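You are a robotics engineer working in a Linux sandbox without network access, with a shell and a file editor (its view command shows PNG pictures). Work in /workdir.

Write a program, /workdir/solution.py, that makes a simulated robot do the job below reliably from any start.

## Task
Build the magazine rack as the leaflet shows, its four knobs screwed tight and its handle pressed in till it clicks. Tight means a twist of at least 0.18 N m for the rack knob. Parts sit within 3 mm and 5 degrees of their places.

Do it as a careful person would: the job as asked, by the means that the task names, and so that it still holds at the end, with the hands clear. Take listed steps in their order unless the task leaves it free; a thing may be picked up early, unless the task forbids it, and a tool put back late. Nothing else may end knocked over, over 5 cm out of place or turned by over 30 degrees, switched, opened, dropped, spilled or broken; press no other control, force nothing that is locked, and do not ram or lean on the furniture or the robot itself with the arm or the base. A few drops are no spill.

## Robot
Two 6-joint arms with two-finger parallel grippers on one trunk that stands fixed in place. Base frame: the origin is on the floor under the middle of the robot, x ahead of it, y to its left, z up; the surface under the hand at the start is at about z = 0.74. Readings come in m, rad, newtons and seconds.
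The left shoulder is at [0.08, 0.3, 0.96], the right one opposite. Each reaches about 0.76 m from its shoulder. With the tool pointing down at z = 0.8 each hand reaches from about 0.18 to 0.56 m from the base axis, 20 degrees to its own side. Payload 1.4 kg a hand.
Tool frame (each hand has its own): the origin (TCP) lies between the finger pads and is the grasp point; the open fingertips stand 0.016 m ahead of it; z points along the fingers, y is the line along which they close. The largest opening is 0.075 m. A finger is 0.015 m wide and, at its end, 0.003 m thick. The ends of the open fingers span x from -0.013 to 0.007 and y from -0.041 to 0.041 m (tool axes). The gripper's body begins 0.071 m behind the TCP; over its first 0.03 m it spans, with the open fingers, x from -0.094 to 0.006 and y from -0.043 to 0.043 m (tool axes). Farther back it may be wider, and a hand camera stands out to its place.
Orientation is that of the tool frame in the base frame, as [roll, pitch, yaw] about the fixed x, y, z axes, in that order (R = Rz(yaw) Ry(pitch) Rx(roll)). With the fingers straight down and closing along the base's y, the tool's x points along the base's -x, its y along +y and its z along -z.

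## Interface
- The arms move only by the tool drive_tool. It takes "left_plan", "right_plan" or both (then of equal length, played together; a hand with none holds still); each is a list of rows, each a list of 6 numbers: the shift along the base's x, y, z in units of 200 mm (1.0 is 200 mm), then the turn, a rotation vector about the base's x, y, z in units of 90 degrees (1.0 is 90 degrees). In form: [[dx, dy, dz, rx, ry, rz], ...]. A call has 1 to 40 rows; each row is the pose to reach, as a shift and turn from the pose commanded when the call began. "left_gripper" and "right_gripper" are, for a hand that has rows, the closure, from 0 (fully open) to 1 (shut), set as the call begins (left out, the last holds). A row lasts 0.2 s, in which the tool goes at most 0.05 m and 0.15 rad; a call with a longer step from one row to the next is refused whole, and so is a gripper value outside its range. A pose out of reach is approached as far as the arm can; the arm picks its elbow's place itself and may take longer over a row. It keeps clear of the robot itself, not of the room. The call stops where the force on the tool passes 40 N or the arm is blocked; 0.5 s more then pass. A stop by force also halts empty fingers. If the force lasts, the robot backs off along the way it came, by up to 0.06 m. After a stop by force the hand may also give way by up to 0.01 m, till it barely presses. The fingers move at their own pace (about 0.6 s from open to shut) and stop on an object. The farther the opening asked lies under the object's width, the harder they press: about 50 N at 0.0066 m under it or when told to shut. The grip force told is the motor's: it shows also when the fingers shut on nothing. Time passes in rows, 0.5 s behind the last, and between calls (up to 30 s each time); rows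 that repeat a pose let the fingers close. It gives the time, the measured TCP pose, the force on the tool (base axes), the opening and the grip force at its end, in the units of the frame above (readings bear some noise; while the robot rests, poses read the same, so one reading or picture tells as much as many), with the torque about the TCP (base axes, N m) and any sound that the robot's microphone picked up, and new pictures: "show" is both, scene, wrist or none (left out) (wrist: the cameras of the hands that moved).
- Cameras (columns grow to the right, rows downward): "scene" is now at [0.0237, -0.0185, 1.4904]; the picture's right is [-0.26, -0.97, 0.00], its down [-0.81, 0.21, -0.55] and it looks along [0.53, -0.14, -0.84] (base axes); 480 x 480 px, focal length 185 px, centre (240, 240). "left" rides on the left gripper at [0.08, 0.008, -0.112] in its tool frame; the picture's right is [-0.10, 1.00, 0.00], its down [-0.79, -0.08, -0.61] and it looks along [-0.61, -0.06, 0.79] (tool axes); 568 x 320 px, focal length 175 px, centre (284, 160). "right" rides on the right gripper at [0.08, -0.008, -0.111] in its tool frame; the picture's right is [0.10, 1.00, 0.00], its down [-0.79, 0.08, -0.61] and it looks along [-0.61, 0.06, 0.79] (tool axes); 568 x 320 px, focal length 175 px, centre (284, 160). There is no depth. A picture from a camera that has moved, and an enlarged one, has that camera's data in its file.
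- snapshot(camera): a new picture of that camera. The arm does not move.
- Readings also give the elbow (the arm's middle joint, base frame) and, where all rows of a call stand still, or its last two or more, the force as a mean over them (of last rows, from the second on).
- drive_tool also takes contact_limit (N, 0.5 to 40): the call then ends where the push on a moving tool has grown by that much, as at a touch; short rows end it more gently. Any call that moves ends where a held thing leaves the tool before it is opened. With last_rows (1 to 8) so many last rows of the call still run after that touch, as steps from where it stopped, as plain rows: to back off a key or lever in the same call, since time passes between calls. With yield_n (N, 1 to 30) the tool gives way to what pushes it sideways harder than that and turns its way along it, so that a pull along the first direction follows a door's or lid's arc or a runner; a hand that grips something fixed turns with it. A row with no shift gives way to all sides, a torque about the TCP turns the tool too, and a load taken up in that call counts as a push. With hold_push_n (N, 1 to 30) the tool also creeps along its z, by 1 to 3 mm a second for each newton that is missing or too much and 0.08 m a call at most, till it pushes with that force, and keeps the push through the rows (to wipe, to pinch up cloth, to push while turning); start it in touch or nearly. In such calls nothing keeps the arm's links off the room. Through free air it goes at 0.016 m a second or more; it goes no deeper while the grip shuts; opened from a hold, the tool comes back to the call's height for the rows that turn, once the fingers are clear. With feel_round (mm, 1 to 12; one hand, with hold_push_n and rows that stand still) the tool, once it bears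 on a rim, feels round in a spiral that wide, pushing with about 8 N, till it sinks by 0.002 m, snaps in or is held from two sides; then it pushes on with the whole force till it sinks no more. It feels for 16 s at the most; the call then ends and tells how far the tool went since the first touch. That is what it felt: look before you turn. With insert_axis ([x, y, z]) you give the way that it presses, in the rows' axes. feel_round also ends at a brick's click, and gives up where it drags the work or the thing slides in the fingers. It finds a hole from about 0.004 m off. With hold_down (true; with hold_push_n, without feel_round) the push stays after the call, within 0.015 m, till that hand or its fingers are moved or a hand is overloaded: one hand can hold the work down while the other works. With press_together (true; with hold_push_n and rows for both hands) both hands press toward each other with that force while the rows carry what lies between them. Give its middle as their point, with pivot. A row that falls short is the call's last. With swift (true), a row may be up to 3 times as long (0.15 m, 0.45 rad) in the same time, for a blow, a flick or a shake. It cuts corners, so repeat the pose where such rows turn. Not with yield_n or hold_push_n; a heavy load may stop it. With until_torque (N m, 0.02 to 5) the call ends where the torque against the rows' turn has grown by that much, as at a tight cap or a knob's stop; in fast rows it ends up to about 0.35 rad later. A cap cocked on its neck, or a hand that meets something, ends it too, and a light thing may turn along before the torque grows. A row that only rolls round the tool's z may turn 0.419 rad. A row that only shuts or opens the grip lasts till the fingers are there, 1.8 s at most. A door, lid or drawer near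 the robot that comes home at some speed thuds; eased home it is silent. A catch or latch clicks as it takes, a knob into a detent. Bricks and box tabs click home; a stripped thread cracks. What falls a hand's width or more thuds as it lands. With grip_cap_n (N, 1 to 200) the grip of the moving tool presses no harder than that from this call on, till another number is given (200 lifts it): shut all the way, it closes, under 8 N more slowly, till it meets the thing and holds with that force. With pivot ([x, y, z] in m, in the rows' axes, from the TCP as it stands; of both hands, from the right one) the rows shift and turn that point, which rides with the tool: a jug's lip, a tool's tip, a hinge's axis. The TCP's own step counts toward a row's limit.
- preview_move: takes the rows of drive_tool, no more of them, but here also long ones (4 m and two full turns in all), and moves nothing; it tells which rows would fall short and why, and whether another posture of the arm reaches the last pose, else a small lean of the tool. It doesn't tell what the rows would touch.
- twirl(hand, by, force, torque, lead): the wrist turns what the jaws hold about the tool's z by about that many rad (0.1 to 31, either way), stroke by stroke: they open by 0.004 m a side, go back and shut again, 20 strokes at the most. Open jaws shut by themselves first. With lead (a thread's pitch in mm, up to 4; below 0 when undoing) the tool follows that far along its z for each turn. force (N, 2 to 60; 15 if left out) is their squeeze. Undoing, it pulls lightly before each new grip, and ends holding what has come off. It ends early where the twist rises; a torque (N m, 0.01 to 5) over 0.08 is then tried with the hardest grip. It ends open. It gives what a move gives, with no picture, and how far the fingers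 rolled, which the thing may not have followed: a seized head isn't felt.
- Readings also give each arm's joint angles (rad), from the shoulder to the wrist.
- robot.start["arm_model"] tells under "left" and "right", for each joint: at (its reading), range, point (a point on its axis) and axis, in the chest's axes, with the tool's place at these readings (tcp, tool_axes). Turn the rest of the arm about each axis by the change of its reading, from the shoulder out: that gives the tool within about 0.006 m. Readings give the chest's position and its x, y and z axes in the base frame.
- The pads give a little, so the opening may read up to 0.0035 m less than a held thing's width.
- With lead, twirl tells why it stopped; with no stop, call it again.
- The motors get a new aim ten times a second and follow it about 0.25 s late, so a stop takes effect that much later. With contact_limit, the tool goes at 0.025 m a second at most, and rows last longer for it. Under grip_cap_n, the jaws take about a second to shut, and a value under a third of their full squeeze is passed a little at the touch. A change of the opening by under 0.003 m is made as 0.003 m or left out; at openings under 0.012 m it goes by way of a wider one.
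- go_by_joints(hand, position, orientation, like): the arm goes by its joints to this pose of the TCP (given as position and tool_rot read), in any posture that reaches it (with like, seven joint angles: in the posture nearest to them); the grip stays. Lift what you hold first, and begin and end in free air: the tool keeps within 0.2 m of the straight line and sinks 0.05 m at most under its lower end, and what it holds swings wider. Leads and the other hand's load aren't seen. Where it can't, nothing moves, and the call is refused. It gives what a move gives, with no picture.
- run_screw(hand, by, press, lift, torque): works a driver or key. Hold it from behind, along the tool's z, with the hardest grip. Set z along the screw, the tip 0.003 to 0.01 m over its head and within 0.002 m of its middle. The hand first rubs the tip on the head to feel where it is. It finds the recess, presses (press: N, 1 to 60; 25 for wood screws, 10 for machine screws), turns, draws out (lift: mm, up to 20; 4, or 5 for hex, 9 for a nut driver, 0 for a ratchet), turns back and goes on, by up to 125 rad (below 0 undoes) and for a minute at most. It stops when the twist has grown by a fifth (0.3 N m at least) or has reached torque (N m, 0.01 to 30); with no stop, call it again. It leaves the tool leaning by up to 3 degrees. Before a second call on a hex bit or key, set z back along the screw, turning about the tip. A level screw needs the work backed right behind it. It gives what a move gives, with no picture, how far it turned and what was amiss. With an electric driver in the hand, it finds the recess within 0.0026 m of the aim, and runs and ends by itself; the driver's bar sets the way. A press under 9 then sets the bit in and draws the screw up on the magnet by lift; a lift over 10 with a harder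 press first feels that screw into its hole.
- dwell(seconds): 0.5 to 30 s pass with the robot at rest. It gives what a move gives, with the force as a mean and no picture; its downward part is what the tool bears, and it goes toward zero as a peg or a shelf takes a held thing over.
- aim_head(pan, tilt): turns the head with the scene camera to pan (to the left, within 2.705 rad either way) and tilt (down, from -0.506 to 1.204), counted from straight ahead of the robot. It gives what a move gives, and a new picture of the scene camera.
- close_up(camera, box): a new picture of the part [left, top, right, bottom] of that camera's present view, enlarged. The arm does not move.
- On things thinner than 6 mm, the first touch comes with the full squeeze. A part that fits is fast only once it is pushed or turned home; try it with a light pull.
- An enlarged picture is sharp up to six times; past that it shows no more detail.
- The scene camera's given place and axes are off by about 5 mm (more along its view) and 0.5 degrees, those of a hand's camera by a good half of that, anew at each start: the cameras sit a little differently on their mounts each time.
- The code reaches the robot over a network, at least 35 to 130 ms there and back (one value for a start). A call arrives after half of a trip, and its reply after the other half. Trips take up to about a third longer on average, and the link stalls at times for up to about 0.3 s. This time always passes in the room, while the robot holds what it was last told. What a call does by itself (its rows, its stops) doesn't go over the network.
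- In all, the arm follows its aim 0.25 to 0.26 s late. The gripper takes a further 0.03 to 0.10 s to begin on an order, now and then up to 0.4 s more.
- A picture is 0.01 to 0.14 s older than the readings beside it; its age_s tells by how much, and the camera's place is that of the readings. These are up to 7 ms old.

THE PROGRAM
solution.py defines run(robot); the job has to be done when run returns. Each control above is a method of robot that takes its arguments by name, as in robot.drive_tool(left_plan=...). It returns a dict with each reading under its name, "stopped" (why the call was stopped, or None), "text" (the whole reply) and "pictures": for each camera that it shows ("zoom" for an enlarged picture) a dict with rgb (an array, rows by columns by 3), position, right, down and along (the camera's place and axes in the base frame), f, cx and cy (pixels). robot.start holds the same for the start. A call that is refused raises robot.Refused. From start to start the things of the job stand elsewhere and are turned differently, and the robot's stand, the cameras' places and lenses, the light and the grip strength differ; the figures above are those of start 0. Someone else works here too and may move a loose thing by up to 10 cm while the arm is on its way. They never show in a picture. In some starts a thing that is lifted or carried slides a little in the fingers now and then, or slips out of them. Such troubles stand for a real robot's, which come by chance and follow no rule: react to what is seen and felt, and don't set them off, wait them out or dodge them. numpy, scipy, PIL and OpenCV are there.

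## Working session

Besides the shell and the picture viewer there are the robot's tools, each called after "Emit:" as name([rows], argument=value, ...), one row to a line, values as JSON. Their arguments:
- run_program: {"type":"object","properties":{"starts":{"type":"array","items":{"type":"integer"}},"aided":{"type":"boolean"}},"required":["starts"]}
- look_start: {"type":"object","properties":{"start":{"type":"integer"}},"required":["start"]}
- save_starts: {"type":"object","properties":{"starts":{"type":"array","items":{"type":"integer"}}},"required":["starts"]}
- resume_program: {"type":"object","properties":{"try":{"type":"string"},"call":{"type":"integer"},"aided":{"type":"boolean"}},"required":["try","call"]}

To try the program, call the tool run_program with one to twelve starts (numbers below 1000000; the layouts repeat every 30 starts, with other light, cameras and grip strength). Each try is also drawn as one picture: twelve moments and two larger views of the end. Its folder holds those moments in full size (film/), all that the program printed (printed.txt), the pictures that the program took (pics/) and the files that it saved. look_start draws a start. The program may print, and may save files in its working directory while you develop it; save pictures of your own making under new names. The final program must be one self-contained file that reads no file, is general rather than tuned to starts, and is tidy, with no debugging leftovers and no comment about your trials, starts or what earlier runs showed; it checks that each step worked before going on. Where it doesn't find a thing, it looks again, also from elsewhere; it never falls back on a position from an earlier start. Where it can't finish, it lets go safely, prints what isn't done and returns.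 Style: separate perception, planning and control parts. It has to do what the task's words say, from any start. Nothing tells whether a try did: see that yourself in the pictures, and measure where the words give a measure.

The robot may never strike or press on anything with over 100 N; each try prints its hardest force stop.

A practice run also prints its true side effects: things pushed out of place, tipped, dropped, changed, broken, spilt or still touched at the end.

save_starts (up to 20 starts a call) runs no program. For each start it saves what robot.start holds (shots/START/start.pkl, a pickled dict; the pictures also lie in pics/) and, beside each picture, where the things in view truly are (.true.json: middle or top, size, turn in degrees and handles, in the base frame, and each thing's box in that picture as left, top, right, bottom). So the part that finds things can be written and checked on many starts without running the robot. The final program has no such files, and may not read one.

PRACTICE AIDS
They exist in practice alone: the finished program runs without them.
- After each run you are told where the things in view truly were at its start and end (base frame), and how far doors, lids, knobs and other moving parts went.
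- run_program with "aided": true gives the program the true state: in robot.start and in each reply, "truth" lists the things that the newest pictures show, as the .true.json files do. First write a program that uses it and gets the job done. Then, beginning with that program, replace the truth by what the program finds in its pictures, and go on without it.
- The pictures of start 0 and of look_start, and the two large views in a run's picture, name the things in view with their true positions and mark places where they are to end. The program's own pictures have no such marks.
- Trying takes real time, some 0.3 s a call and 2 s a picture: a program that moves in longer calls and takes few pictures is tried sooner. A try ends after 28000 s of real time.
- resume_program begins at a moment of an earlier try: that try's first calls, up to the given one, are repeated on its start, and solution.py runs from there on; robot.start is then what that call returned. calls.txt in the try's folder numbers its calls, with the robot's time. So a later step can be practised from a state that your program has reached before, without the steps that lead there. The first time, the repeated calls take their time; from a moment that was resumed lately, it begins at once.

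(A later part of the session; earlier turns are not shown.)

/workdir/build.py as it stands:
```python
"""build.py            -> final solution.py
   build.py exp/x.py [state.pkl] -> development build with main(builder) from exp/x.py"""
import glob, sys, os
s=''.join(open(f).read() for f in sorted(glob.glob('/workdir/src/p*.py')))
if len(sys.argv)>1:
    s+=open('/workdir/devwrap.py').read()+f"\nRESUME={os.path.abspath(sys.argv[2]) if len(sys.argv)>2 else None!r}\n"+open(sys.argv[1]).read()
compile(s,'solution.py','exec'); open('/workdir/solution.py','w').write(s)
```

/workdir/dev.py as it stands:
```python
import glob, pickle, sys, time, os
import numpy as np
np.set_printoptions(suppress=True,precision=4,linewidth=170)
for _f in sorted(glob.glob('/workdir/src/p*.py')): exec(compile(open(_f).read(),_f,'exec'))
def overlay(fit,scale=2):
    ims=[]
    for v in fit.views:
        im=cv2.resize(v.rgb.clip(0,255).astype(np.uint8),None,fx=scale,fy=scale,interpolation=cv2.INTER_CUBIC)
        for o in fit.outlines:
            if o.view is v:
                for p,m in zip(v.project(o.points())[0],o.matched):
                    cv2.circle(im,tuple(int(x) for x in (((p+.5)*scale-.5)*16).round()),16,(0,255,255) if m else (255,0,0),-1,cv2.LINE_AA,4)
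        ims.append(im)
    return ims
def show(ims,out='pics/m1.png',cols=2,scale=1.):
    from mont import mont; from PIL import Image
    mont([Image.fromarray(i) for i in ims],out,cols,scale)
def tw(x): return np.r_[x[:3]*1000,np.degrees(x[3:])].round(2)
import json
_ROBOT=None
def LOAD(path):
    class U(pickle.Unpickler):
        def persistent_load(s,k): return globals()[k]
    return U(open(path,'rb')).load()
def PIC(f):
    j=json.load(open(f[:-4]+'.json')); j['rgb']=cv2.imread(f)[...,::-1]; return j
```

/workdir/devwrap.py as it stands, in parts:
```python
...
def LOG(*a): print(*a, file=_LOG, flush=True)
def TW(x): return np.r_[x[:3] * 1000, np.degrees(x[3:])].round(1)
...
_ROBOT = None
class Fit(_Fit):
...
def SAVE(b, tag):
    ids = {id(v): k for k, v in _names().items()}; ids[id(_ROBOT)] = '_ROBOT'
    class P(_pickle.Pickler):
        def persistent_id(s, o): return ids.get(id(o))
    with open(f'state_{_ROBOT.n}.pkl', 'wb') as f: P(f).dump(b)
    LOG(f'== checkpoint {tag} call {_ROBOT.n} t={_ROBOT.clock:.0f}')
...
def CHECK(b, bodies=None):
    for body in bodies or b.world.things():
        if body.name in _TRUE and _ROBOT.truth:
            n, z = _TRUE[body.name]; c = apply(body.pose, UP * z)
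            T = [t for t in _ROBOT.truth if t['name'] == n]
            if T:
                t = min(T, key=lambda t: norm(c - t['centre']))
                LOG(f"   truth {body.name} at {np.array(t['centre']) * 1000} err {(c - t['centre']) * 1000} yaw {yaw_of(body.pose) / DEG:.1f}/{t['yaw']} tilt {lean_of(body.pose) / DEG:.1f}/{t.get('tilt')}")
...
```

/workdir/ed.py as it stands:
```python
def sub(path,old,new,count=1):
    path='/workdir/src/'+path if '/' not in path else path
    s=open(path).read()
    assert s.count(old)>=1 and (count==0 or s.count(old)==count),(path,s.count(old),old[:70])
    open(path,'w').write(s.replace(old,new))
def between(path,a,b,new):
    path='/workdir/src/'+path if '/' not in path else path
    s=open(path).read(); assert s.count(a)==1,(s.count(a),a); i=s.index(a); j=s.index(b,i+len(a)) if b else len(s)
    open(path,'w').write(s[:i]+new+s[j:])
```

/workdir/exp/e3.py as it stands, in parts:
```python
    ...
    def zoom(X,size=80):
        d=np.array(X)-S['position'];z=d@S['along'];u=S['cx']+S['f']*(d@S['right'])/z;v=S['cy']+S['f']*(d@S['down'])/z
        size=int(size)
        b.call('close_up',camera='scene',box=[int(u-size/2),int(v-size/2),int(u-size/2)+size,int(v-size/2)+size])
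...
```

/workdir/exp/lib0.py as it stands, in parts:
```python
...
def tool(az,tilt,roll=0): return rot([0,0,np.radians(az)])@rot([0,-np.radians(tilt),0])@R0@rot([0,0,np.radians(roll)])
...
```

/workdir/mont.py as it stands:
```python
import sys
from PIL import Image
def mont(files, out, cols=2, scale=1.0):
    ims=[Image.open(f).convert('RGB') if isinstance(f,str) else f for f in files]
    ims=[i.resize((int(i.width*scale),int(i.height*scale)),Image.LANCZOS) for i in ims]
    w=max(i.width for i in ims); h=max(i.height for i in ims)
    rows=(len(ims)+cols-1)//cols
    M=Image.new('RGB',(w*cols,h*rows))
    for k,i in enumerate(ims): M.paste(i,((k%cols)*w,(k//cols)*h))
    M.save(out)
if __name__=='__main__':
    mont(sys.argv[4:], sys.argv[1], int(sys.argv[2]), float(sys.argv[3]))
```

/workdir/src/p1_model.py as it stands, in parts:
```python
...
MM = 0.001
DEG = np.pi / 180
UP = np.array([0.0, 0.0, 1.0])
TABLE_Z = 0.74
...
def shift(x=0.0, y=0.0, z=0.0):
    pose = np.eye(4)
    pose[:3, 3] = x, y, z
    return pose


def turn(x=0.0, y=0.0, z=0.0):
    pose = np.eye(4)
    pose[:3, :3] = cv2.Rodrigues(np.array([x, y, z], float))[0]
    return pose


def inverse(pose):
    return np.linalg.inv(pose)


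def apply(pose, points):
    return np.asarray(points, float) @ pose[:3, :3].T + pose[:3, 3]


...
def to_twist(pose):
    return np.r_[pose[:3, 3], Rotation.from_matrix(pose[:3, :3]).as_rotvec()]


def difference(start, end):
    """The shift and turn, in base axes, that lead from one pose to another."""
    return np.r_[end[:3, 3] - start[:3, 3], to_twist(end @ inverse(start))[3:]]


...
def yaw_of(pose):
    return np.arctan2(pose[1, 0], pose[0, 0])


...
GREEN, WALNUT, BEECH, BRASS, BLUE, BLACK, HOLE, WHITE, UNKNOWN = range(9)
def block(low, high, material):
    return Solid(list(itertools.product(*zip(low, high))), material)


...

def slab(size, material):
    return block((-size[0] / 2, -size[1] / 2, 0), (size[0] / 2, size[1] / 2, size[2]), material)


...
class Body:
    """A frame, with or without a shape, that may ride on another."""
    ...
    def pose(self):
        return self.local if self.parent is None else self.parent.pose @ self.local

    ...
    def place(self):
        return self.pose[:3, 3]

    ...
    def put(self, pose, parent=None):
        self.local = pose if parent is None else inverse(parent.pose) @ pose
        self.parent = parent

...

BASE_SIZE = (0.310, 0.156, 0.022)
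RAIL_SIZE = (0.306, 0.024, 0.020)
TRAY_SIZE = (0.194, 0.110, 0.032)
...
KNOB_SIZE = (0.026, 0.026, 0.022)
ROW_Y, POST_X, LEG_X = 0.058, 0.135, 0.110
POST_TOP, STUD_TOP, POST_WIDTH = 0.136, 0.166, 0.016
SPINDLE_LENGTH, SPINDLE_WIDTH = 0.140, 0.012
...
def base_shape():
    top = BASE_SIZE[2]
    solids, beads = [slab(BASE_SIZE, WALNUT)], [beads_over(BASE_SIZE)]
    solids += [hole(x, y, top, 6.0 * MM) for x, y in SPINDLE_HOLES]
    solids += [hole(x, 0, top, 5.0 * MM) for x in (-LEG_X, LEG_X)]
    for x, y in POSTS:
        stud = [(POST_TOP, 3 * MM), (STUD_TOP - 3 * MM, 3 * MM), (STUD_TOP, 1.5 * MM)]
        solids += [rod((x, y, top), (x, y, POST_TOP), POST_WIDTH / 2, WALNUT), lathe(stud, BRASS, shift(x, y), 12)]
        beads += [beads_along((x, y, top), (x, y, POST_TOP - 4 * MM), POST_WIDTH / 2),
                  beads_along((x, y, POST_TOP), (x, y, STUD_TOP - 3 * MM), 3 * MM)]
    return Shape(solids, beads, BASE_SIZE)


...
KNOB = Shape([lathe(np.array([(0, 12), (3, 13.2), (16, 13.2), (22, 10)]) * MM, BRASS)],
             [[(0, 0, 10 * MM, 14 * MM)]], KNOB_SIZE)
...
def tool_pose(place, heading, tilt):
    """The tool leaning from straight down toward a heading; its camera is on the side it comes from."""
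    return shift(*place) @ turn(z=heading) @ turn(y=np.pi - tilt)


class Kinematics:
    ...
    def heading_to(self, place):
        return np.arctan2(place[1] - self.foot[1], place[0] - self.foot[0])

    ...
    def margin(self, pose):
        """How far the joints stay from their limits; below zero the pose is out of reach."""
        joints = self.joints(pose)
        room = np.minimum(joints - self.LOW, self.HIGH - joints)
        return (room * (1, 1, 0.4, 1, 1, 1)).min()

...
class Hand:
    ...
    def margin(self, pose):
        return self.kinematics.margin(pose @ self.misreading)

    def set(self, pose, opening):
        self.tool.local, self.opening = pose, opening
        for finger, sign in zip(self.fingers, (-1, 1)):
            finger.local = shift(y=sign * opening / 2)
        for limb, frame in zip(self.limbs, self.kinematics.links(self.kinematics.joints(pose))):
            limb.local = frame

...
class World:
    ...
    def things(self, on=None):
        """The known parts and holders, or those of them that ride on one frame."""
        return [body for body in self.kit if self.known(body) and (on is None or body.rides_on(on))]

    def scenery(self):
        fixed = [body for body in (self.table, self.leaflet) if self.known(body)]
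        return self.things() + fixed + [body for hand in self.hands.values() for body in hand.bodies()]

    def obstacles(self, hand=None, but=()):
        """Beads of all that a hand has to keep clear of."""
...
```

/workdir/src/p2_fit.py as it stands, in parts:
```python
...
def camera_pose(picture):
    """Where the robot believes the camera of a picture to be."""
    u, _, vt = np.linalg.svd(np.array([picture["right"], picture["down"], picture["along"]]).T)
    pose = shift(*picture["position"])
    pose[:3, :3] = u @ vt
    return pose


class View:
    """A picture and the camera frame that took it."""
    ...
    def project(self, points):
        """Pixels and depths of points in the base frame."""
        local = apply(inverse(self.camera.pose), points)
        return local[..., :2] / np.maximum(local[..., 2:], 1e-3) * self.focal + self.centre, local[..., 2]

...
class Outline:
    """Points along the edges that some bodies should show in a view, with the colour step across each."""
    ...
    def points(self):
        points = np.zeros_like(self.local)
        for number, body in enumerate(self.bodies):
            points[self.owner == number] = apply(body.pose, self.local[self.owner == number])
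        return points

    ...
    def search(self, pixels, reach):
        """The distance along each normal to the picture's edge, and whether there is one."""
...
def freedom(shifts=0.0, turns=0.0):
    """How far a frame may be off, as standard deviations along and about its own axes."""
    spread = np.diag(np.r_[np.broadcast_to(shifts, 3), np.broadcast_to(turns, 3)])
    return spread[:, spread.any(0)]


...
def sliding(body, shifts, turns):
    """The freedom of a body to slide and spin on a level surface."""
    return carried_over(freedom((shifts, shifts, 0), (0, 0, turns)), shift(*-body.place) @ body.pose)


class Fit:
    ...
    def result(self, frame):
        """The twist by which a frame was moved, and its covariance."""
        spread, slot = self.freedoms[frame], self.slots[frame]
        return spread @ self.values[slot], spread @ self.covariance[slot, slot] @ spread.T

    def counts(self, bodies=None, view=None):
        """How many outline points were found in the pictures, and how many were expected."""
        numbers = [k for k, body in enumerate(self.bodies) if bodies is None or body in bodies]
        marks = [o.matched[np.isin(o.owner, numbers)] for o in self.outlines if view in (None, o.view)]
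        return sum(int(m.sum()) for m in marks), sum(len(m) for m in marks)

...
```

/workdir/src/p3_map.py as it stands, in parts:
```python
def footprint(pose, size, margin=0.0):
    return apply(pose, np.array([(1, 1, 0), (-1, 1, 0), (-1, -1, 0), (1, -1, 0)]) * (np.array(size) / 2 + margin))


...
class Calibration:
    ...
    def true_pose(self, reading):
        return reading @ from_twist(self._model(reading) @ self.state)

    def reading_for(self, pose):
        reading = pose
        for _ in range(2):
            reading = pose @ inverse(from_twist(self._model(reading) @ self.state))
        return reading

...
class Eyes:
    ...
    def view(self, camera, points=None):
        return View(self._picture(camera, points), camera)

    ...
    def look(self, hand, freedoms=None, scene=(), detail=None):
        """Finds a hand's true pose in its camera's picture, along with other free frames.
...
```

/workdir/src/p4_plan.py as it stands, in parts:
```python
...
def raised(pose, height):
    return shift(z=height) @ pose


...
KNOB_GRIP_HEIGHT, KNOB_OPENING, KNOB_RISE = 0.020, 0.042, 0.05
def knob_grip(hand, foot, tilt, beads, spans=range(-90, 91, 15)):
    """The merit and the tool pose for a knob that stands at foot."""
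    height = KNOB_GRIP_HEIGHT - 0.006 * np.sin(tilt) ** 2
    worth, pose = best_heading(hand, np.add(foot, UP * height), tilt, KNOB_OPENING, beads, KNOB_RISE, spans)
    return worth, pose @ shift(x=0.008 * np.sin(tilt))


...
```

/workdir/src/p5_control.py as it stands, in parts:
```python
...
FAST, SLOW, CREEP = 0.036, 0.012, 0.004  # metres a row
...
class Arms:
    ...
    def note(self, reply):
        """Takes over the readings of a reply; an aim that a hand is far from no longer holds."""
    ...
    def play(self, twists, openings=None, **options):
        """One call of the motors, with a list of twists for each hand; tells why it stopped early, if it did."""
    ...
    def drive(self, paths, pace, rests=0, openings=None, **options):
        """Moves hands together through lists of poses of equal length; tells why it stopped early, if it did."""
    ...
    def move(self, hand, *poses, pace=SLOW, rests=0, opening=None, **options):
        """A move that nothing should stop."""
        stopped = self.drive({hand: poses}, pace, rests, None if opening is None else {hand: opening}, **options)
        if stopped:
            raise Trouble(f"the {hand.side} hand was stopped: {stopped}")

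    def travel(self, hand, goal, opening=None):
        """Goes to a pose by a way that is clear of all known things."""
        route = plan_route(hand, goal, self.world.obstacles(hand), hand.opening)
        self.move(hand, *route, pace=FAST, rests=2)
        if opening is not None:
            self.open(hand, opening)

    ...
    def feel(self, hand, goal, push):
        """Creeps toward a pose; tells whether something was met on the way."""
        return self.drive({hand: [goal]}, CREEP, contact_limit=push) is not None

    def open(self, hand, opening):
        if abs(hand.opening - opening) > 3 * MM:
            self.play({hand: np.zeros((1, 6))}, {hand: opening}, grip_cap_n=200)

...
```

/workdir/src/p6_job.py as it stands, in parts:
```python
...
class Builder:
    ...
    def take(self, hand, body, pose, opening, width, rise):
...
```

View /workdir/pics/m1.png

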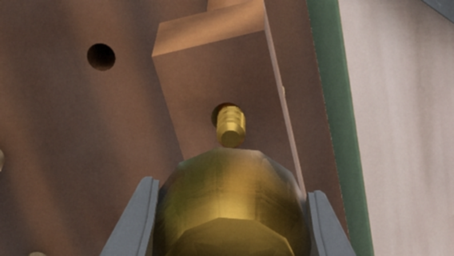

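```bash
cd /workdir && ls runs/011_start17/pics runs/012_start17/pics | grep png | tr '\n' ' '; cat > exp/a10.py <<'EOF'
from dev import *
from scipy.optimize import least_squares
b=LOAD('runs/009_start17/state_430.pkl');h=b.right;h.set(np.eye(4),.0255)
f=sorted(glob.glob('runs/011_start17/pics/*zoom.png'))[4];v=View(PIC(f),h.camera)
k=Body('knob',KNOB,shift(0,0,.02)@turn(y=np.pi),h.tool)
Outline.SPACING=2.
o=Outline(v,[k],[k]+h.fingers);px=v.project(o.points())[0];off,found=o.search(px,6);E=(px+o.normal*off[:,None])[found];N=o.normal[found]
def res(x,z):
    prof=[(0,x[3]),(x[4],13),(x[5],13),(22,x[6])];a=x[2]+np.arange(12)*np.pi/6
    P=np.array([(x[0]+r*np.cos(t),x[1]+r*np.sin(t),z-zz) for zz,r in prof for t in a])*MM
    H=ConvexHull(v.project(P)[0]).equations
    return np.r_[(E@H[:,:2].T+H[:,2]).max(1),(x[3:]-[11.7,3,17,10.6])*[1,.5,.3,1]]
for z in (15,16,17,18,19,20):
    r=min((least_squares(res,[0,0,a,11.7,3,17,10.6],args=(z,),loss='soft_l1',f_scale=.4) for a in (0,.13,.26,.39)),key=lambda r:r.cost);print(z,len(E),round(r.cost,2),r.x.round(2))
EOF
./py exp/a10.py; ./py - <<'EOF'
from PIL import Image
from mont import mont
a=Image.open('runs/002_start0/pics/003_zoom.png').crop((335,125,425,215)).resize((360,360),Image.BICUBIC)
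b=Image.open('runs/011_start17/k90.png').crop((190,40,370,220)).resize((360,360),Image.BICUBIC)
c=Image.open('runs/011_start17/k0.png').crop((220,80,400,260)).resize((360,360),Image.BICUBIC)
mont([a,b,c],'pics/m1.png',3)
EOF
```

```text
477_right.png 479_zoom.png 480_right.png 483_zoom.png 484_right.png 487_zoom.png 488_right.png 490_zoom.png 491_right.png 493_zoom.png 494_right.png 500_zoom.png 502_zoom.png 477_right.png 479_zoom.png 480_right.png 483_zoom.png 484_right.png 489_zoom.png 490_zoom.png 491_right.png 492_zoom.png 496_right.png 497_zoom.png 498_zoom.png 499_right.png 502_right.png 503_zoom.png 504_zoom.png 505_right.png 508_right.png 509_zoom.png 510_zoom.png 511_right.png 513_right.png 516_right.png 518_right.png 15 57 15.1 [ 4.17 -0.38 -0.25 10.33  5.21 15.51 10.3 ]
16 57 16.41 [ 2.98 -0.21  0.77 11.04  3.78 16.28  9.96]
17 57 15.16 [ 2.39 -0.14  0.25 11.12  3.56 16.63 10.17]
18 57 11.66 [ 2.09 -0.16  0.79 10.93  3.96 16.32 10.66]
19 57 11.47 [ 1.39 -0.09  0.27 11.14  3.54 16.58 10.77]
20 57 11.58 [ 0.7  -0.02  0.27 11.35  3.15 16.87 10.89]
```

View /workdir/pics/m1.png

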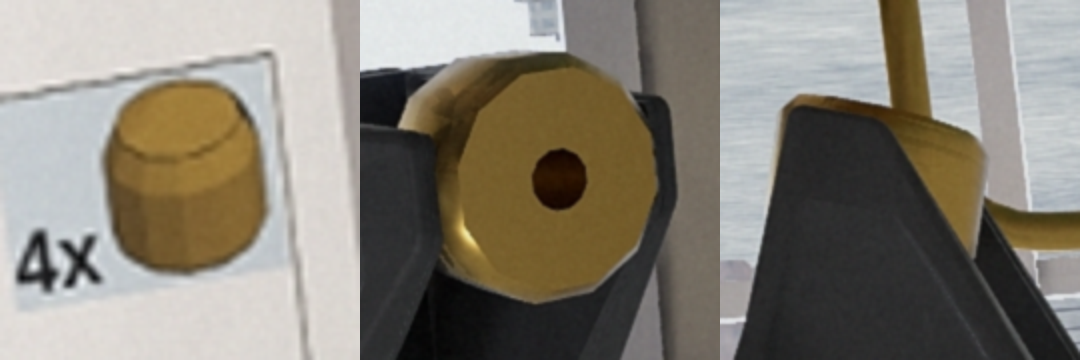

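```bash
cd /workdir && cat > exp/a11.py <<'EOF'
from dev import *
for f,kind in (('011_start17/pics/488_right','stand'),('011_start17/pics/494_right','stand'),('011_start17/pics/480_right','stand'),('012_start17/pics/491_right','base'),('012_start17/pics/496_right','base'),('012_start17/pics/516_right','base'),('010_start17/pics/499_right','base'),('009_start17/pics/417_right','base'),('009_start17/pics/417_right','stand')):
    b=LOAD('runs/009_start17/state_430.pkl');W=b.world;h=b.right;cal=b.eyes.calibrations['right']
    p=PIC(f'runs/{f}.png');rd=camera_pose(p)@inverse(b.eyes.mounts['right']);h.set(cal.true_pose(rd),.026)
    fit=Fit([View(p,h.camera)],W.things(getattr(W,kind)),W.scenery(),{h.tool:freedom(4*MM,1*DEG)})
    print(f,kind,fit.counts(),'read z',round(rd[2,3]*1000,1),'true-read',tw(difference(rd,h.tool.pose)),'sd',tw(np.sqrt(np.diag(fit.result(h.tool)[1]))))
print(h.camera.local[:3,3],b.eyes.mounts['right'][:3,3])
EOF
./py exp/a11.py; grep -E "^#44[0-7]" runs/011_start17/log.txt | cut -c1-120
```

```text
011_start17/pics/488_right stand (78, 83) read z 758.7 true-read [ 0.95 -9.13  2.41 -1.46 -1.36  0.  ] sd [0.17 0.25 0.68 0.32 0.13 0.1 ]
011_start17/pics/494_right stand (90, 94) read z 806.9 true-read [ 1.25 -8.4   1.63 -1.4  -1.36  0.15] sd [0.15 0.31 0.74 0.26 0.1  0.1 ]
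011_start17/pics/480_right stand (89, 91) read z 814.8 true-read [ 0.57 -9.22  2.89 -1.41 -1.34 -0.01] sd [0.15 0.35 0.8  0.27 0.12 0.11]
012_start17/pics/491_right base (93, 98) read z 954.9 true-read [ 2.37 -0.74  0.09  0.   -2.67 -0.13] sd [0.83 0.59 1.   0.27 0.26 0.23]
012_start17/pics/496_right base (95, 111) read z 920.1 true-read [ 3.78 -0.4  -0.52 -0.02 -2.66  0.21] sd [0.87 0.93 0.67 0.31 0.24 0.26]
012_start17/pics/516_right base (247, 282) read z 923.3 true-read [ 4.4  -4.51 -1.44 -0.09 -2.65 -0.11] sd [0.36 0.36 0.6  0.16 0.1  0.08]
010_start17/pics/499_right base (114, 130) read z 925.0 true-read [ 3.67 -1.61 -1.84 -0.13 -2.59 -0.12] sd [0.72 0.85 1.17 0.27 0.24 0.15]
009_start17/pics/417_right base (30, 30) read z 763.2 true-read [ 3.04 -5.77  2.02 -0.96 -1.97 -0.62] sd [1.07 1.37 1.51 0.75 0.51 0.59]
009_start17/pics/417_right stand (54, 61) read z 763.2 true-read [ 0.28 -3.91  4.03 -0.98 -2.12 -0.05] sd [2.12 1.11 1.73 0.34 0.47 0.61]
[ 0.077  -0.0075 -0.1089] [ 0.0797 -0.008  -0.1122]
#442 490s  {'right_gripper': 1.0} R 3r [0. 0. 0. 0. 0. 0.] p[ 356.3 -458.1  758.2] F[ 2.8 -1.3  2.2] T[0.03, 0.02, -0.01
#445 492s   R 5r [ 0.   0.7 49.9 -0.  -0.1 -0. ] p[ 355.3 -458.3  806.5] F[ 2.8 -1.6 -3.3] T[-0.02, -0.04, 0.0] w25.5 g5
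```

```bash
cd /workdir && grep -E "^#4(3[5-9]|40)" runs/012_start17/log.txt | cut -c1-120; cat >> exp/a11.py <<'EOF'
ims=[]
for f in ('011_start17/pics/491_right','011_start17/pics/494_right','012_start17/pics/491_right','012_start17/pics/516_right','010_start17/pics/491_right'):
    p=PIC(f'runs/{f}.png');rd=camera_pose(p)@inverse(b.eyes.mounts['right']);h.set(cal.true_pose(rd),.026)
    k=Body('knob',KNOB,shift(0,0,.02)@turn(y=np.pi),h.tool)
    fit=Fit([View(p,h.camera)],[k],[k]+h.fingers,{k:freedom((2*MM,2*MM,0))});print(f,k.local[:3,3]*1000,fit.counts())
    fit=Fit([View(p,h.camera)],W.things(W.base if '011' not in f else W.stand),W.scenery(),{h.tool:freedom(4*MM,1*DEG)});ims+=overlay(fit)
show([ims[1],ims[3]],cols=1)
print([t for t in json.load(open('shots/17/pics/000_right.true.json'))['things'] if t['name']!='spindle'])
EOF
./py exp/a11.py | tail -n 6
```

```text
#435 486s   R 5r [ -0.2  -0.  -45.2   0.    0.1  -0.1] p[ 356.1 -458.4  764.8] F[-1.8  0.7  2.3] T[0.03, 0.01, 0.01] w39
#438 487s   R 2r [ 0.3  0.5 -6.   0.  -0.1  0.1] p[ 356.6 -458.1  758.4] F[-0.6  0.1  2.1] T[0.05, 0.02, 0.06] w39.5 g0 
#439 488s  {'right_gripper': 1.0} R 3r [0. 0. 0. 0. 0. 0.] p[ 356.3 -457.9  757.9] F[ 2.3 -2.4  0.8] T[0.05, 0.01, 0.04]
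#440 490s   R 5r [ 0.2  0.5 49.7 -0.1  0.   0.1] p[ 357.2 -457.8  805.2] F[ 0.  -0.3 -3.7] T[0.01, -0.01, -0.01] w25.5 g
011_start17/pics/491_right [-0.1985  0.0549 20.    ] (17, 18)
011_start17/pics/494_right [-0.2376  0.1431 20.    ] (16, 19)
012_start17/pics/491_right [-0.5134  0.0195 20.    ] (16, 18)
012_start17/pics/516_right [-0.1442 -0.1387 20.    ] (15, 18)
010_start17/pics/491_right [-0.6825  0.2581 20.    ] (13, 18)
[{'name': 'magazine rack base', 'centre': [0.535, -0.026, 0.823], 'size': [0.31, 0.156, 0.166], 'yaw': -85.0, 'tilt': 0, 'foot_top_z': [0.74, 0.906], 'box': [342, 138, 568, 282]}, {'name': 'rack rail', 'centre': [0.504, -0.231, 0.75], 'size': [0.304, 0.024, 0.02], 'yaw': 3.0, 'tilt': 0, 'foot_top_z': [0.74, 0.76], 'box': [299, 55, 351, 210]}, {'name': 'rack rail', 'centre': [0.495, -0.277, 0.75], 'size': [0.304, 0.024, 0.02], 'yaw': 0.0, 'tilt': 0, 'foot_top_z': [0.74, 0.76], 'box': [277, 41, 320, 206]}, {'name': 'rack knob', 'centre': [0.539, 0.204, 0.751], 'size': [0.027, 0.027, 0.022], 'yaw': 171.0, 'tilt': 0, 'foot_top_z': [0.74, 0.762], 'box': [509, 180, 534, 194]}, {'name': 'rack knob', 'centre': [0.343, 0.107, 0.751], 'size': [0.027, 0.027, 0.022], 'yaw': -15.0, 'tilt': 0, 'foot_top_z': [0.74, 0.762]}, {'name': 'rack knob', 'centre': [0.413, 0.184, 0.751], 'size': [0.027, 0.027, 0.022], 'yaw': 21.0, 'tilt': 0, 'foot_top_z': [0.74, 0.762]}, {'name': 'rack knob', 'centre': [0.38, -0.099, 0.751], 'size': [0.027, 0.027, 0.022], 'yaw': -46.0, 'tilt': 0, 'foot_top_z': [0.74, 0.762], 'box': [418, 81, 447, 104]}, {'name': 'rack handle', 'centre': [0.443, -0.381, 0.861], 'size': [0.232, 0.022, 0.231], 'yaw': -8.0, 'tilt': 0, 'foot_top_z': [0.746, 0.977], 'box': [0, 18, 227, 320]}]
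```

View /workdir/pics/m1.png

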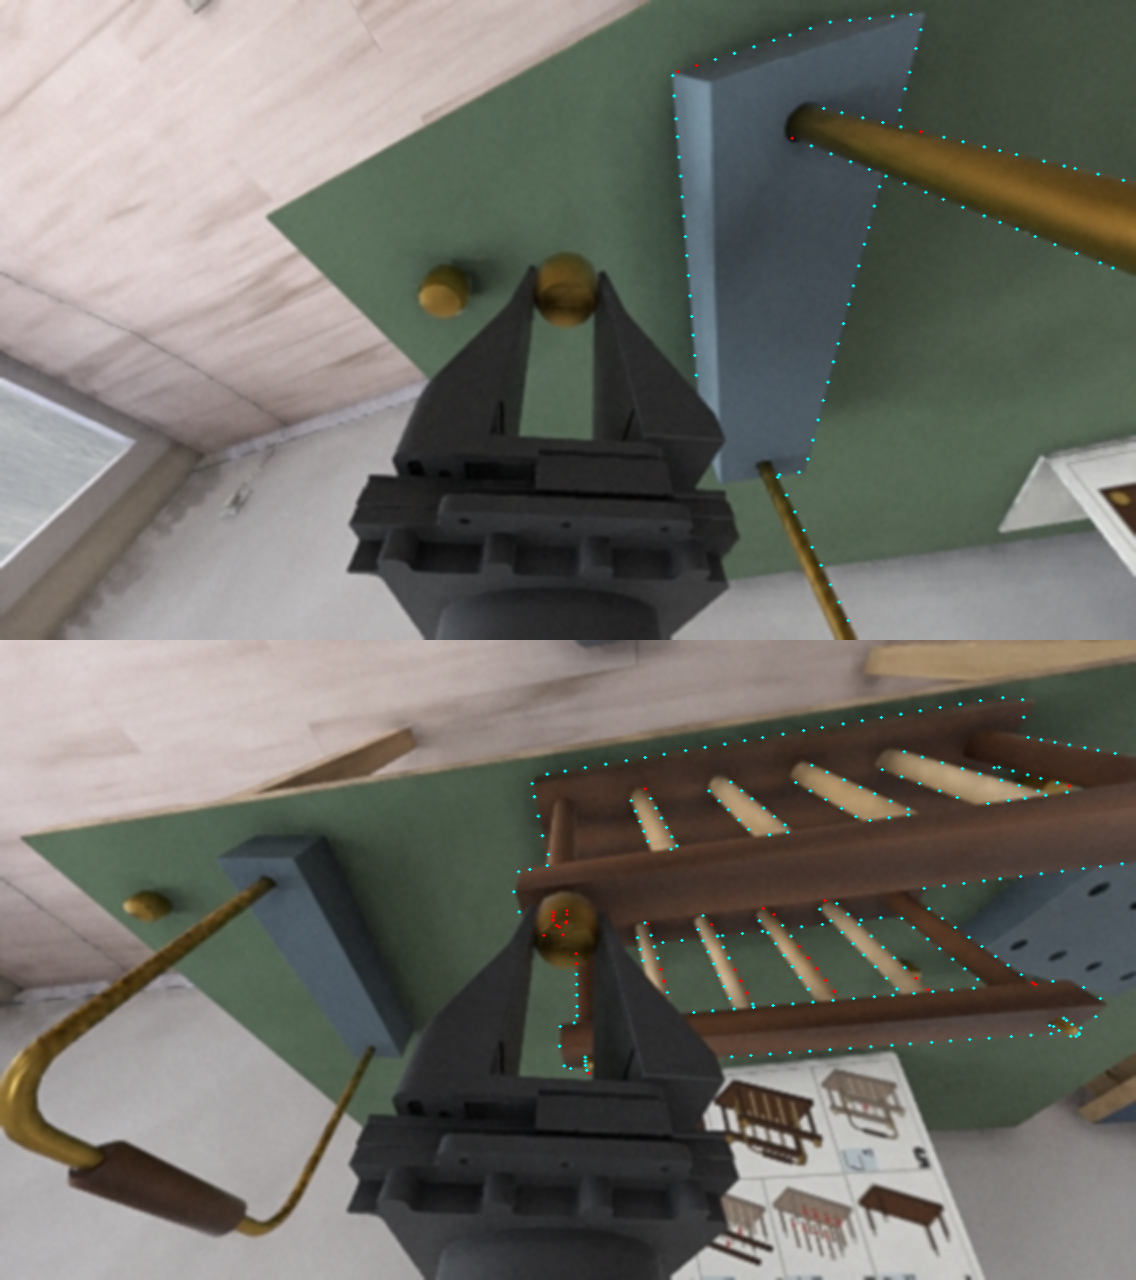

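```bash
cd /workdir && ./py - <<'EOF'
from ed import *
sub('p1_model.py','= 0.136,','= 0.137,')
sub('p1_model.py','RAIL_SIZE = (0.306,','RAIL_SIZE = (0.304,')
sub('p1_model.py','BASE_SIZE = (0.310, 0.156, 0.022)','BASE_SIZE = (0.310, 0.156, 0.0233)')
sub('p1_model.py','''def slab(size, material):
    return block((-size[0] / 2, -size[1] / 2, 0),''','''def slab(size, material, foot=0.0):
    return block((-size[0] / 2, -size[1] / 2, foot),''')
sub('p1_model.py','slab(BASE_SIZE, WALNUT)','slab(BASE_SIZE, WALNUT, 1 * MM)')
EOF
cat > exp/m5.py <<'EOF'
def main(b):
    W,arms,h=b.world,b.arms,b.right; base=W.base
    for r in W.rails: r.local=shift(0,np.sign(r.local[1,3])*ROW_Y,POST_TOP)
    for s in W.spindles: s.local[2,3]=.008
    knob=min(W.knobs,key=lambda k:abs(k.place[1]+.46))
    b.take(h,knob,knob_grip(h,knob.place,0,W.obstacles(h,[knob]))[1],KNOB_OPENING,KNOB_SIZE[0],.05)
    seat=shift(-POST_X,ROW_Y,POST_TOP+.02); place=apply(base.pose@seat,UP*.02)
    leave=tool_pose(place,h.kinematics.heading_to(place)+40*DEG,0)
    seat=seat@turn(z=yaw_of(inverse(base.pose)@leave@knob.local))
    points=np.vstack([footprint(base.pose@seat,(.04,.04,0))+UP*z for z in (-.0,.05)])
    load=knob
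    holding=lambda z,x=0: base.pose@shift(x,0,z)@seat@inverse(load.local)
    off=lambda: TW(difference(base.pose@seat,load.pose))
    arms.travel(h,holding(.02,.025)); b.eyes.look(h); LOG(off(),TW(to_twist(knob.local))); CHECK(b,[knob,base])
    arms.feel(h,holding(-.007,.025),15); b.eyes.look(h); LOG('rail',off()); CHECK(b,[knob])
    knob.put(raised(knob.pose,TABLE_Z+.157-knob.place[2]),h.tool)
    arms.move(h,holding(.015,.025),holding(.014),rests=1)
    for k in range(4):
        b.eyes.look(h,{knob:freedom((2*MM,2*MM,0))},[points],points); LOG(off(),TW(to_twist(knob.local))); CHECK(b,[knob])
        arms.move(h,holding(.012),rests=1)
        arms.feel(h,holding(.002),15); b.eyes.look(h); LOG('touch',off()); CHECK(b,[knob])
        if off()[2]<7.5: break
        arms.move(h,holding(.015),rests=1)
    SAVE(b,'on stud')
    p=holding(.002); c=inverse(p)@base.pose@seat
    arms.drive({h:[p@c@turn(z=-a)@inverse(c) for a in np.linspace(0,1.5,16)[1:]]},FAST); b.eyes.look(h); LOG('turned',off()); CHECK(b,[knob,base])
    p=h.tool.pose
    arms.feel(h,raised(p,.008),10); b.eyes.look(h); LOG('pulled',off()); CHECK(b,[knob,base])
    arms.feel(h,p,10); SAVE(b,'started')
    for by in (3,31):
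        r=arms.note(_ROBOT.twirl(hand='right',by=by,force=20,torque=.3,lead=1.)); LOG(r['right_joint angles'])
        b.eyes.view(h.camera); CHECK(b,[knob,base]); LOG(TW(difference(holding(0),h.tool.pose)))
        LOG([t for t in _ROBOT.truth if t['name']=='rack knob' and t['centre'][2]>.8])
    SAVE(b,'twirled')
EOF
./py build.py exp/m5.py runs/009_start17/state_430.pkl
```

```text
(no output)
```

Emit:
resume_program(try="009_start17", call=430, aided=true)

```text
start 17: the program ran to its end; ended at 560 s after 30 calls; force stops 0; side effects: rack knob is still touched; picture: runs/013_start17/film.png
truly, at the start (base frame, m): magazine rack base middle [0.535, -0.026, 0.823], turned -85.0 degrees; spindle middle [0.491, 0.424, 0.817], turned -113.0 degrees; spindle middle [0.472, 0.38, 0.817], turned -113.0 degrees; spindle middle [0.454, 0.336, 0.817], turned -113.0 degrees; spindle middle [0.435, 0.291, 0.817], turned -113.0 degrees; spindle middle [0.546, 0.4, 0.817], turned -113.0 degrees; spindle middle [0.528, 0.356, 0.817], turned -113.0 degrees; spindle middle [0.509, 0.312, 0.817], turned -113.0 degrees; spindle middle [0.49, 0.268, 0.817], turned -113.0 degrees; rack rail middle [0.504, -0.231, 0.75], turned 3.0 degrees; rack rail middle [0.495, -0.277, 0.75], turned 0.0 degrees; rack knob middle [0.539, 0.204, 0.751], turned 171.0 degrees; rack knob middle [0.343, 0.107, 0.751], turned -15.0 degrees; rack knob middle [0.413, 0.184, 0.751], turned 21.0 degrees; rack knob middle [0.38, -0.099, 0.751], turned -46.0 degrees; rack handle middle [0.443, -0.381, 0.861], turned -8.0 degrees
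truly, at the end (base frame, m): magazine rack base middle [0.375, 0.006, 0.823], turned -89.0 degrees; spindle middle [0.316, 0.031, 0.818], turned -114.0 degrees; spindle middle [0.318, -0.022, 0.818], turned -99.0 degrees; spindle middle [0.431, 0.088, 0.818], turned -176.0 degrees; spindle middle [0.434, -0.02, 0.818], turned -167.0 degrees; spindle middle [0.315, 0.086, 0.818], turned 166.0 degrees; spindle middle [0.319, -0.076, 0.818], turned 171.0 degrees; spindle middle [0.432, 0.034, 0.818], turned -104.0 degrees; spindle middle [0.434, -0.074, 0.818], turned -167.0 degrees; rack rail middle [0.433, 0.007, 0.887], turned 91.0 degrees; rack rail middle [0.317, 0.004, 0.887], turned 92.0 degrees; rack knob middle [0.539, 0.204, 0.751], turned 171.0 degrees; rack knob middle [0.357, -0.535, 0.751], turned 161.0 degrees; rack knob middle [0.351, 0.216, 0.751], turned 7.0 degrees; rack knob middle [0.32, -0.13, 0.914], turned -154.0 degrees; rack handle middle [0.443, -0.381, 0.861], turned -8.0 degrees
```

```bash
cd /workdir; tail -n +9 runs/013_start17/log.txt | grep -v fits/ | cut -c1-420
```

```text
#441 497s   R 25r [-36.9 347.5 126.8   1.5  -0.4 101.4] p[ 318.5 -112.   937.6] F[-0.5  1.   1.4] T[-0.06, -0.03, -0.05] w25.5 g51  
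[ 1.  23.6 20.8 -0.4 -1.1 -0. ] [  -0.4   -1.    20.5  -45.6 -174.    -0. ]
   truth knob at [ 317. -106.  931.] err [ 6.3 -6.3 -2.2] yaw 101.4/-3.0 tilt 1.2/1
   truth base at [374.   7. 823.] err [ 5.  -7.3  0. ] yaw 90.6/-89.0 tilt 0.0/0
#443 499s  {'contact_limit': 15} R 7r [ -1.7   0.3 -25.1   0.5   0.8  -0.2] p[ 316.8 -111.   914.7] F[ 2.5  3.4 12.5] T[0.1, 0.01, 0.0] w25.5 g50  
rail [-0.9 24.6 -1.3 -0.3 -0.4  0.1]
   truth knob at [ 316. -105.  908.] err [ 5.5 -6.3 -1.3] yaw 101.5/-3.0 tilt 0.5/1
#445 500s   R 5r [  0.2 -24.2  17.5   0.3   0.2  -0.1] p[ 316.  -135.7  928.3] F[3.3 3.1 0.4] T[-0.05, 0.05, -0.01] w25.5 g52  
[-2.7 -1.1 12.3 -0.1  0.4 -0.4] [   0.7    0.    19.2  -45.6 -174.    -0. ]
   truth knob at [ 315. -130.  921.] err [ 4.8 -7.  -0.7] yaw 101.0/-3.0 tilt 0.4/0
#449 502s   R 2r [ 1.6  0.5 -0.9  0.  -0.3  0.2] p[ 317.5 -135.6  927.6] F[-1.7 -1.1 -0.5] T[-0.02, 0.04, -0.04] w25.5 g51  
#450 503s  {'contact_limit': 15} R 3r [ 0.4  0.3 -9.9  0.  -0.1  0.1] p[ 318.2 -134.3  920.5] F[0.6 0.7 9.8] T[0.08, 0.06, 0.01] w25.5 g51  
touch [ 0.2  0.2  5.6  0.2 -0.4 -0.1]
   truth knob at [ 318. -129.  914.] err [ 4.6 -6.8 -0.4] yaw 101.3/-3.0 tilt 0.4/0
== checkpoint on stud call 451 t=503
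#452 506s   R 12r [ -1.1  -1.6  -0.3  -3.9   0.3 -85.7] p[ 318.2 -133.4  920.1] F[ 4.2  1.4 13.1] T[-0.14, -0.14, 0.07] w25.5 g51  
turned [ -0.9   0.8   4.9   0.4   0.5 -85.4]
   truth knob at [ 318. -129.  914.] err [ 3.5 -6.3 -1.1] yaw 16.0/-88.0 tilt 0.6/0
   truth base at [373.   7. 823.] err [ 6.  -7.3  0. ] yaw 90.6/-89.0 tilt 0.0/0
#454 508s  {'contact_limit': 10} R 3r [ 0.5  2.   9.4  0.5 -0.2  0.3] p[ 319.8 -133.2  921.6] F[-0.1  0.8 -3.3] T[0.2, 0.07, -0.04] w25.5 g51 STOP row 3 (righ 
pulled [  0.6   0.7   5.2  -0.2   0.1 -85.4]
   truth knob at [ 320. -130.  914.] err [ 3.1 -5.2 -0.8] yaw 16.0/-88.0 tilt 0.2/0
   truth base at [375.   6. 823.] err [ 4.  -6.3  0. ] yaw 90.6/-89.0 tilt 0.0/0
#456 509s  {'contact_limit': 10} R 1r [-1.5 -0.  -0.1  0.6 -0.2 -0. ] p[ 319.5 -133.1  921.2] F[4.2 3.2 2. ] T[-0.37, 0.19, 0.04] w25.5 g51  
== checkpoint started call 456 t=509
#457 534s twirl {'hand': 'right', 'by': 3, 'force': 20, 'torque': 0.3, 'lead': 1.0} p[ 320.5 -138.2  919.9] F[-0.1  1.4 -0.2] T[-0.1, 0.05, 0.0] w26.3 g19 STOP  no room for the strokes fingers rolled: 1.1|strokes: 4|stopped: the arm has no room for the strokes
[0.414, 0.096, 0.0, 1.969, 1.101, 1.543, 2.053]
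   truth knob at [ 320. -130.  914.] err [  7.  -10.6  -0.9] yaw -64.7/-148.0 tilt 0.9/0
   truth base at [375.   6. 823.] err [ 4.  -6.3  0. ] yaw 90.6/-89.0 tilt 0.0/0
[   4.1   -5.9    5.1    1.1    0.6 -166.1]
[{'name': 'rack knob', 'centre': [0.32, -0.13, 0.914], 'size': [0.027, 0.027, 0.022], 'yaw': -148.0, 'tilt': 0, 'foot_top_z': [0.903, 0.925]}]
#459 560s twirl {'hand': 'right', 'by': 31, 'force': 20, 'torque': 0.3, 'lead': 1.0} p[ 322.3 -137.3  918.6] F[-0.6  0.  -0.1] T[-0.06, -0.01, 0.03] w26.3 g19 STOP  no room for the strokes fingers rolled: 0.105|strokes: 3|stopped: the arm has no room for the strokes
[0.396, 0.155, 0.0, 1.908, 1.1, 1.541, 1.676]
   truth knob at [ 320. -130.  914.] err [ 8.  -9.4 -2.9] yaw -44.0/-154.0 tilt 1.1/0
   truth base at [375.   6. 823.] err [ 4.  -6.3  0. ] yaw 90.6/-89.0 tilt 0.0/0
[   5.3   -4.8    3.1    1.2    0.8 -145.4]
[{'name': 'rack knob', 'centre': [0.32, -0.13, 0.914], 'size': [0.027, 0.027, 0.022], 'yaw': -154.0, 'tilt': 0, 'foot_top_z': [0.903, 0.925]}]
== checkpoint twirled call 460 t=560
real time {'drive_tool': (14, 55), 'close_upscene': (3, 3), 'snapshotright': (10, 12), 'close_upright': (1, 1), 'twirl': (2, 89)} cpu 6 sim 559.6
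```

```bash
cd /workdir && ./py - <<'EOF'
from ed import *
between('exp/m5.py',"    p=holding(.002); c=","",'''    ahead=h.kinematics.heading_to(place); hi,lo=ahead+1.6,ahead-1.6
    LOG([round(h.margin(tool_pose(place,ahead+a,0)),2) for a in np.arange(-2,2.1,.25)])
    def at(a,z): return tool_pose(apply(base.pose@seat,UP*z),a,0)
    def sweep(poses,op,**k):
        cal=b.eyes.calibrations['right']; rows=[difference(arms.aims[h],cal.reading_for(p)) for p in poses]
        return arms.play({h:[rows[0]]+rows},{h:op},swift=True,**k)
    p=holding(.002); c=inverse(p)@base.pose@seat
    arms.drive({h:[p@c@turn(z=-a)@inverse(c) for a in np.linspace(0,1.6+40*DEG,16)[1:]]},FAST); b.eyes.look(h); LOG('turned',off()); CHECK(b,[knob,base])
    knob.put(base.pose@shift(z=.0055)@seat,base); h.load=None
    arms.open(h,.04)
    for k in range(16):
        z=.022+(knob.local[2,3]-seat[2,3])
        sweep([at(a,z) for a in np.linspace(lo,hi-.1,10)],.038)
        b.eyes.look(h,{base:sliding(base,2*MM,.7*DEG),knob:freedom((0,0,MM))})
        LOG('   centre',TW(difference(at(hi-.1,z),h.tool.pose)),'knob z',off()[2],[(t['centre'],t['yaw']) for t in _ROBOT.truth if t['name']=='rack knob' and t['centre'][2]>.8 or 'base' in t['name']])
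        if sweep([at(a,z) for a in np.linspace(hi-.1,lo,11)],0,grip_cap_n=12,until_torque=.2): break
    b.eyes.look(h,{base:sliding(base,2*MM,.7*DEG),knob:freedom((0,0,MM))})
    LOG('   end',off()[2],[t for t in _ROBOT.truth if t['name']=='rack knob' and t['centre'][2]>.8 or 'base' in t['name']])
    SAVE(b,'down')
''')
EOF
./py build.py exp/m5.py runs/009_start17/state_430.pkl
```

```text
(no output)
```

Emit:
resume_program(try="009_start17", call=430, aided=true)

```text
start 17: the program ran to its end; ended at 609 s after 74 calls; force stops 0; side effects: rack knob is still touched; picture: runs/014_start17/film.png
truly, at the start (base frame, m): magazine rack base middle [0.535, -0.026, 0.823], turned -85.0 degrees; spindle middle [0.491, 0.424, 0.817], turned -113.0 degrees; spindle middle [0.472, 0.38, 0.817], turned -113.0 degrees; spindle middle [0.454, 0.336, 0.817], turned -113.0 degrees; spindle middle [0.435, 0.291, 0.817], turned -113.0 degrees; spindle middle [0.546, 0.4, 0.817], turned -113.0 degrees; spindle middle [0.528, 0.356, 0.817], turned -113.0 degrees; spindle middle [0.509, 0.312, 0.817], turned -113.0 degrees; spindle middle [0.49, 0.268, 0.817], turned -113.0 degrees; rack rail middle [0.504, -0.231, 0.75], turned 3.0 degrees; rack rail middle [0.495, -0.277, 0.75], turned 0.0 degrees; rack knob middle [0.539, 0.204, 0.751], turned 171.0 degrees; rack knob middle [0.343, 0.107, 0.751], turned -15.0 degrees; rack knob middle [0.413, 0.184, 0.751], turned 21.0 degrees; rack knob middle [0.38, -0.099, 0.751], turned -46.0 degrees; rack handle middle [0.443, -0.381, 0.861], turned -8.0 degrees
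truly, at the end (base frame, m): magazine rack base middle [0.373, 0.005, 0.823], turned -89.0 degrees; spindle middle [0.314, 0.031, 0.818], turned -114.0 degrees; spindle middle [0.316, -0.023, 0.818], turned -99.0 degrees; spindle middle [0.429, 0.087, 0.818], turned -177.0 degrees; spindle middle [0.431, -0.021, 0.818], turned -167.0 degrees; spindle middle [0.314, 0.085, 0.818], turned 166.0 degrees; spindle middle [0.316, -0.077, 0.818], turned 171.0 degrees; spindle middle [0.43, 0.033, 0.818], turned -105.0 degrees; spindle middle [0.432, -0.075, 0.818], turned -168.0 degrees; rack rail middle [0.43, 0.005, 0.887], turned 91.0 degrees; rack rail middle [0.315, 0.003, 0.887], turned 91.0 degrees; rack knob middle [0.539, 0.204, 0.751], turned 171.0 degrees; rack knob middle [0.357, -0.535, 0.751], turned 161.0 degrees; rack knob middle [0.351, 0.216, 0.751], turned 7.0 degrees; rack knob middle [0.317, -0.131, 0.908], turned -15.0 degrees; rack handle middle [0.443, -0.381, 0.861], turned -8.0 degrees
```

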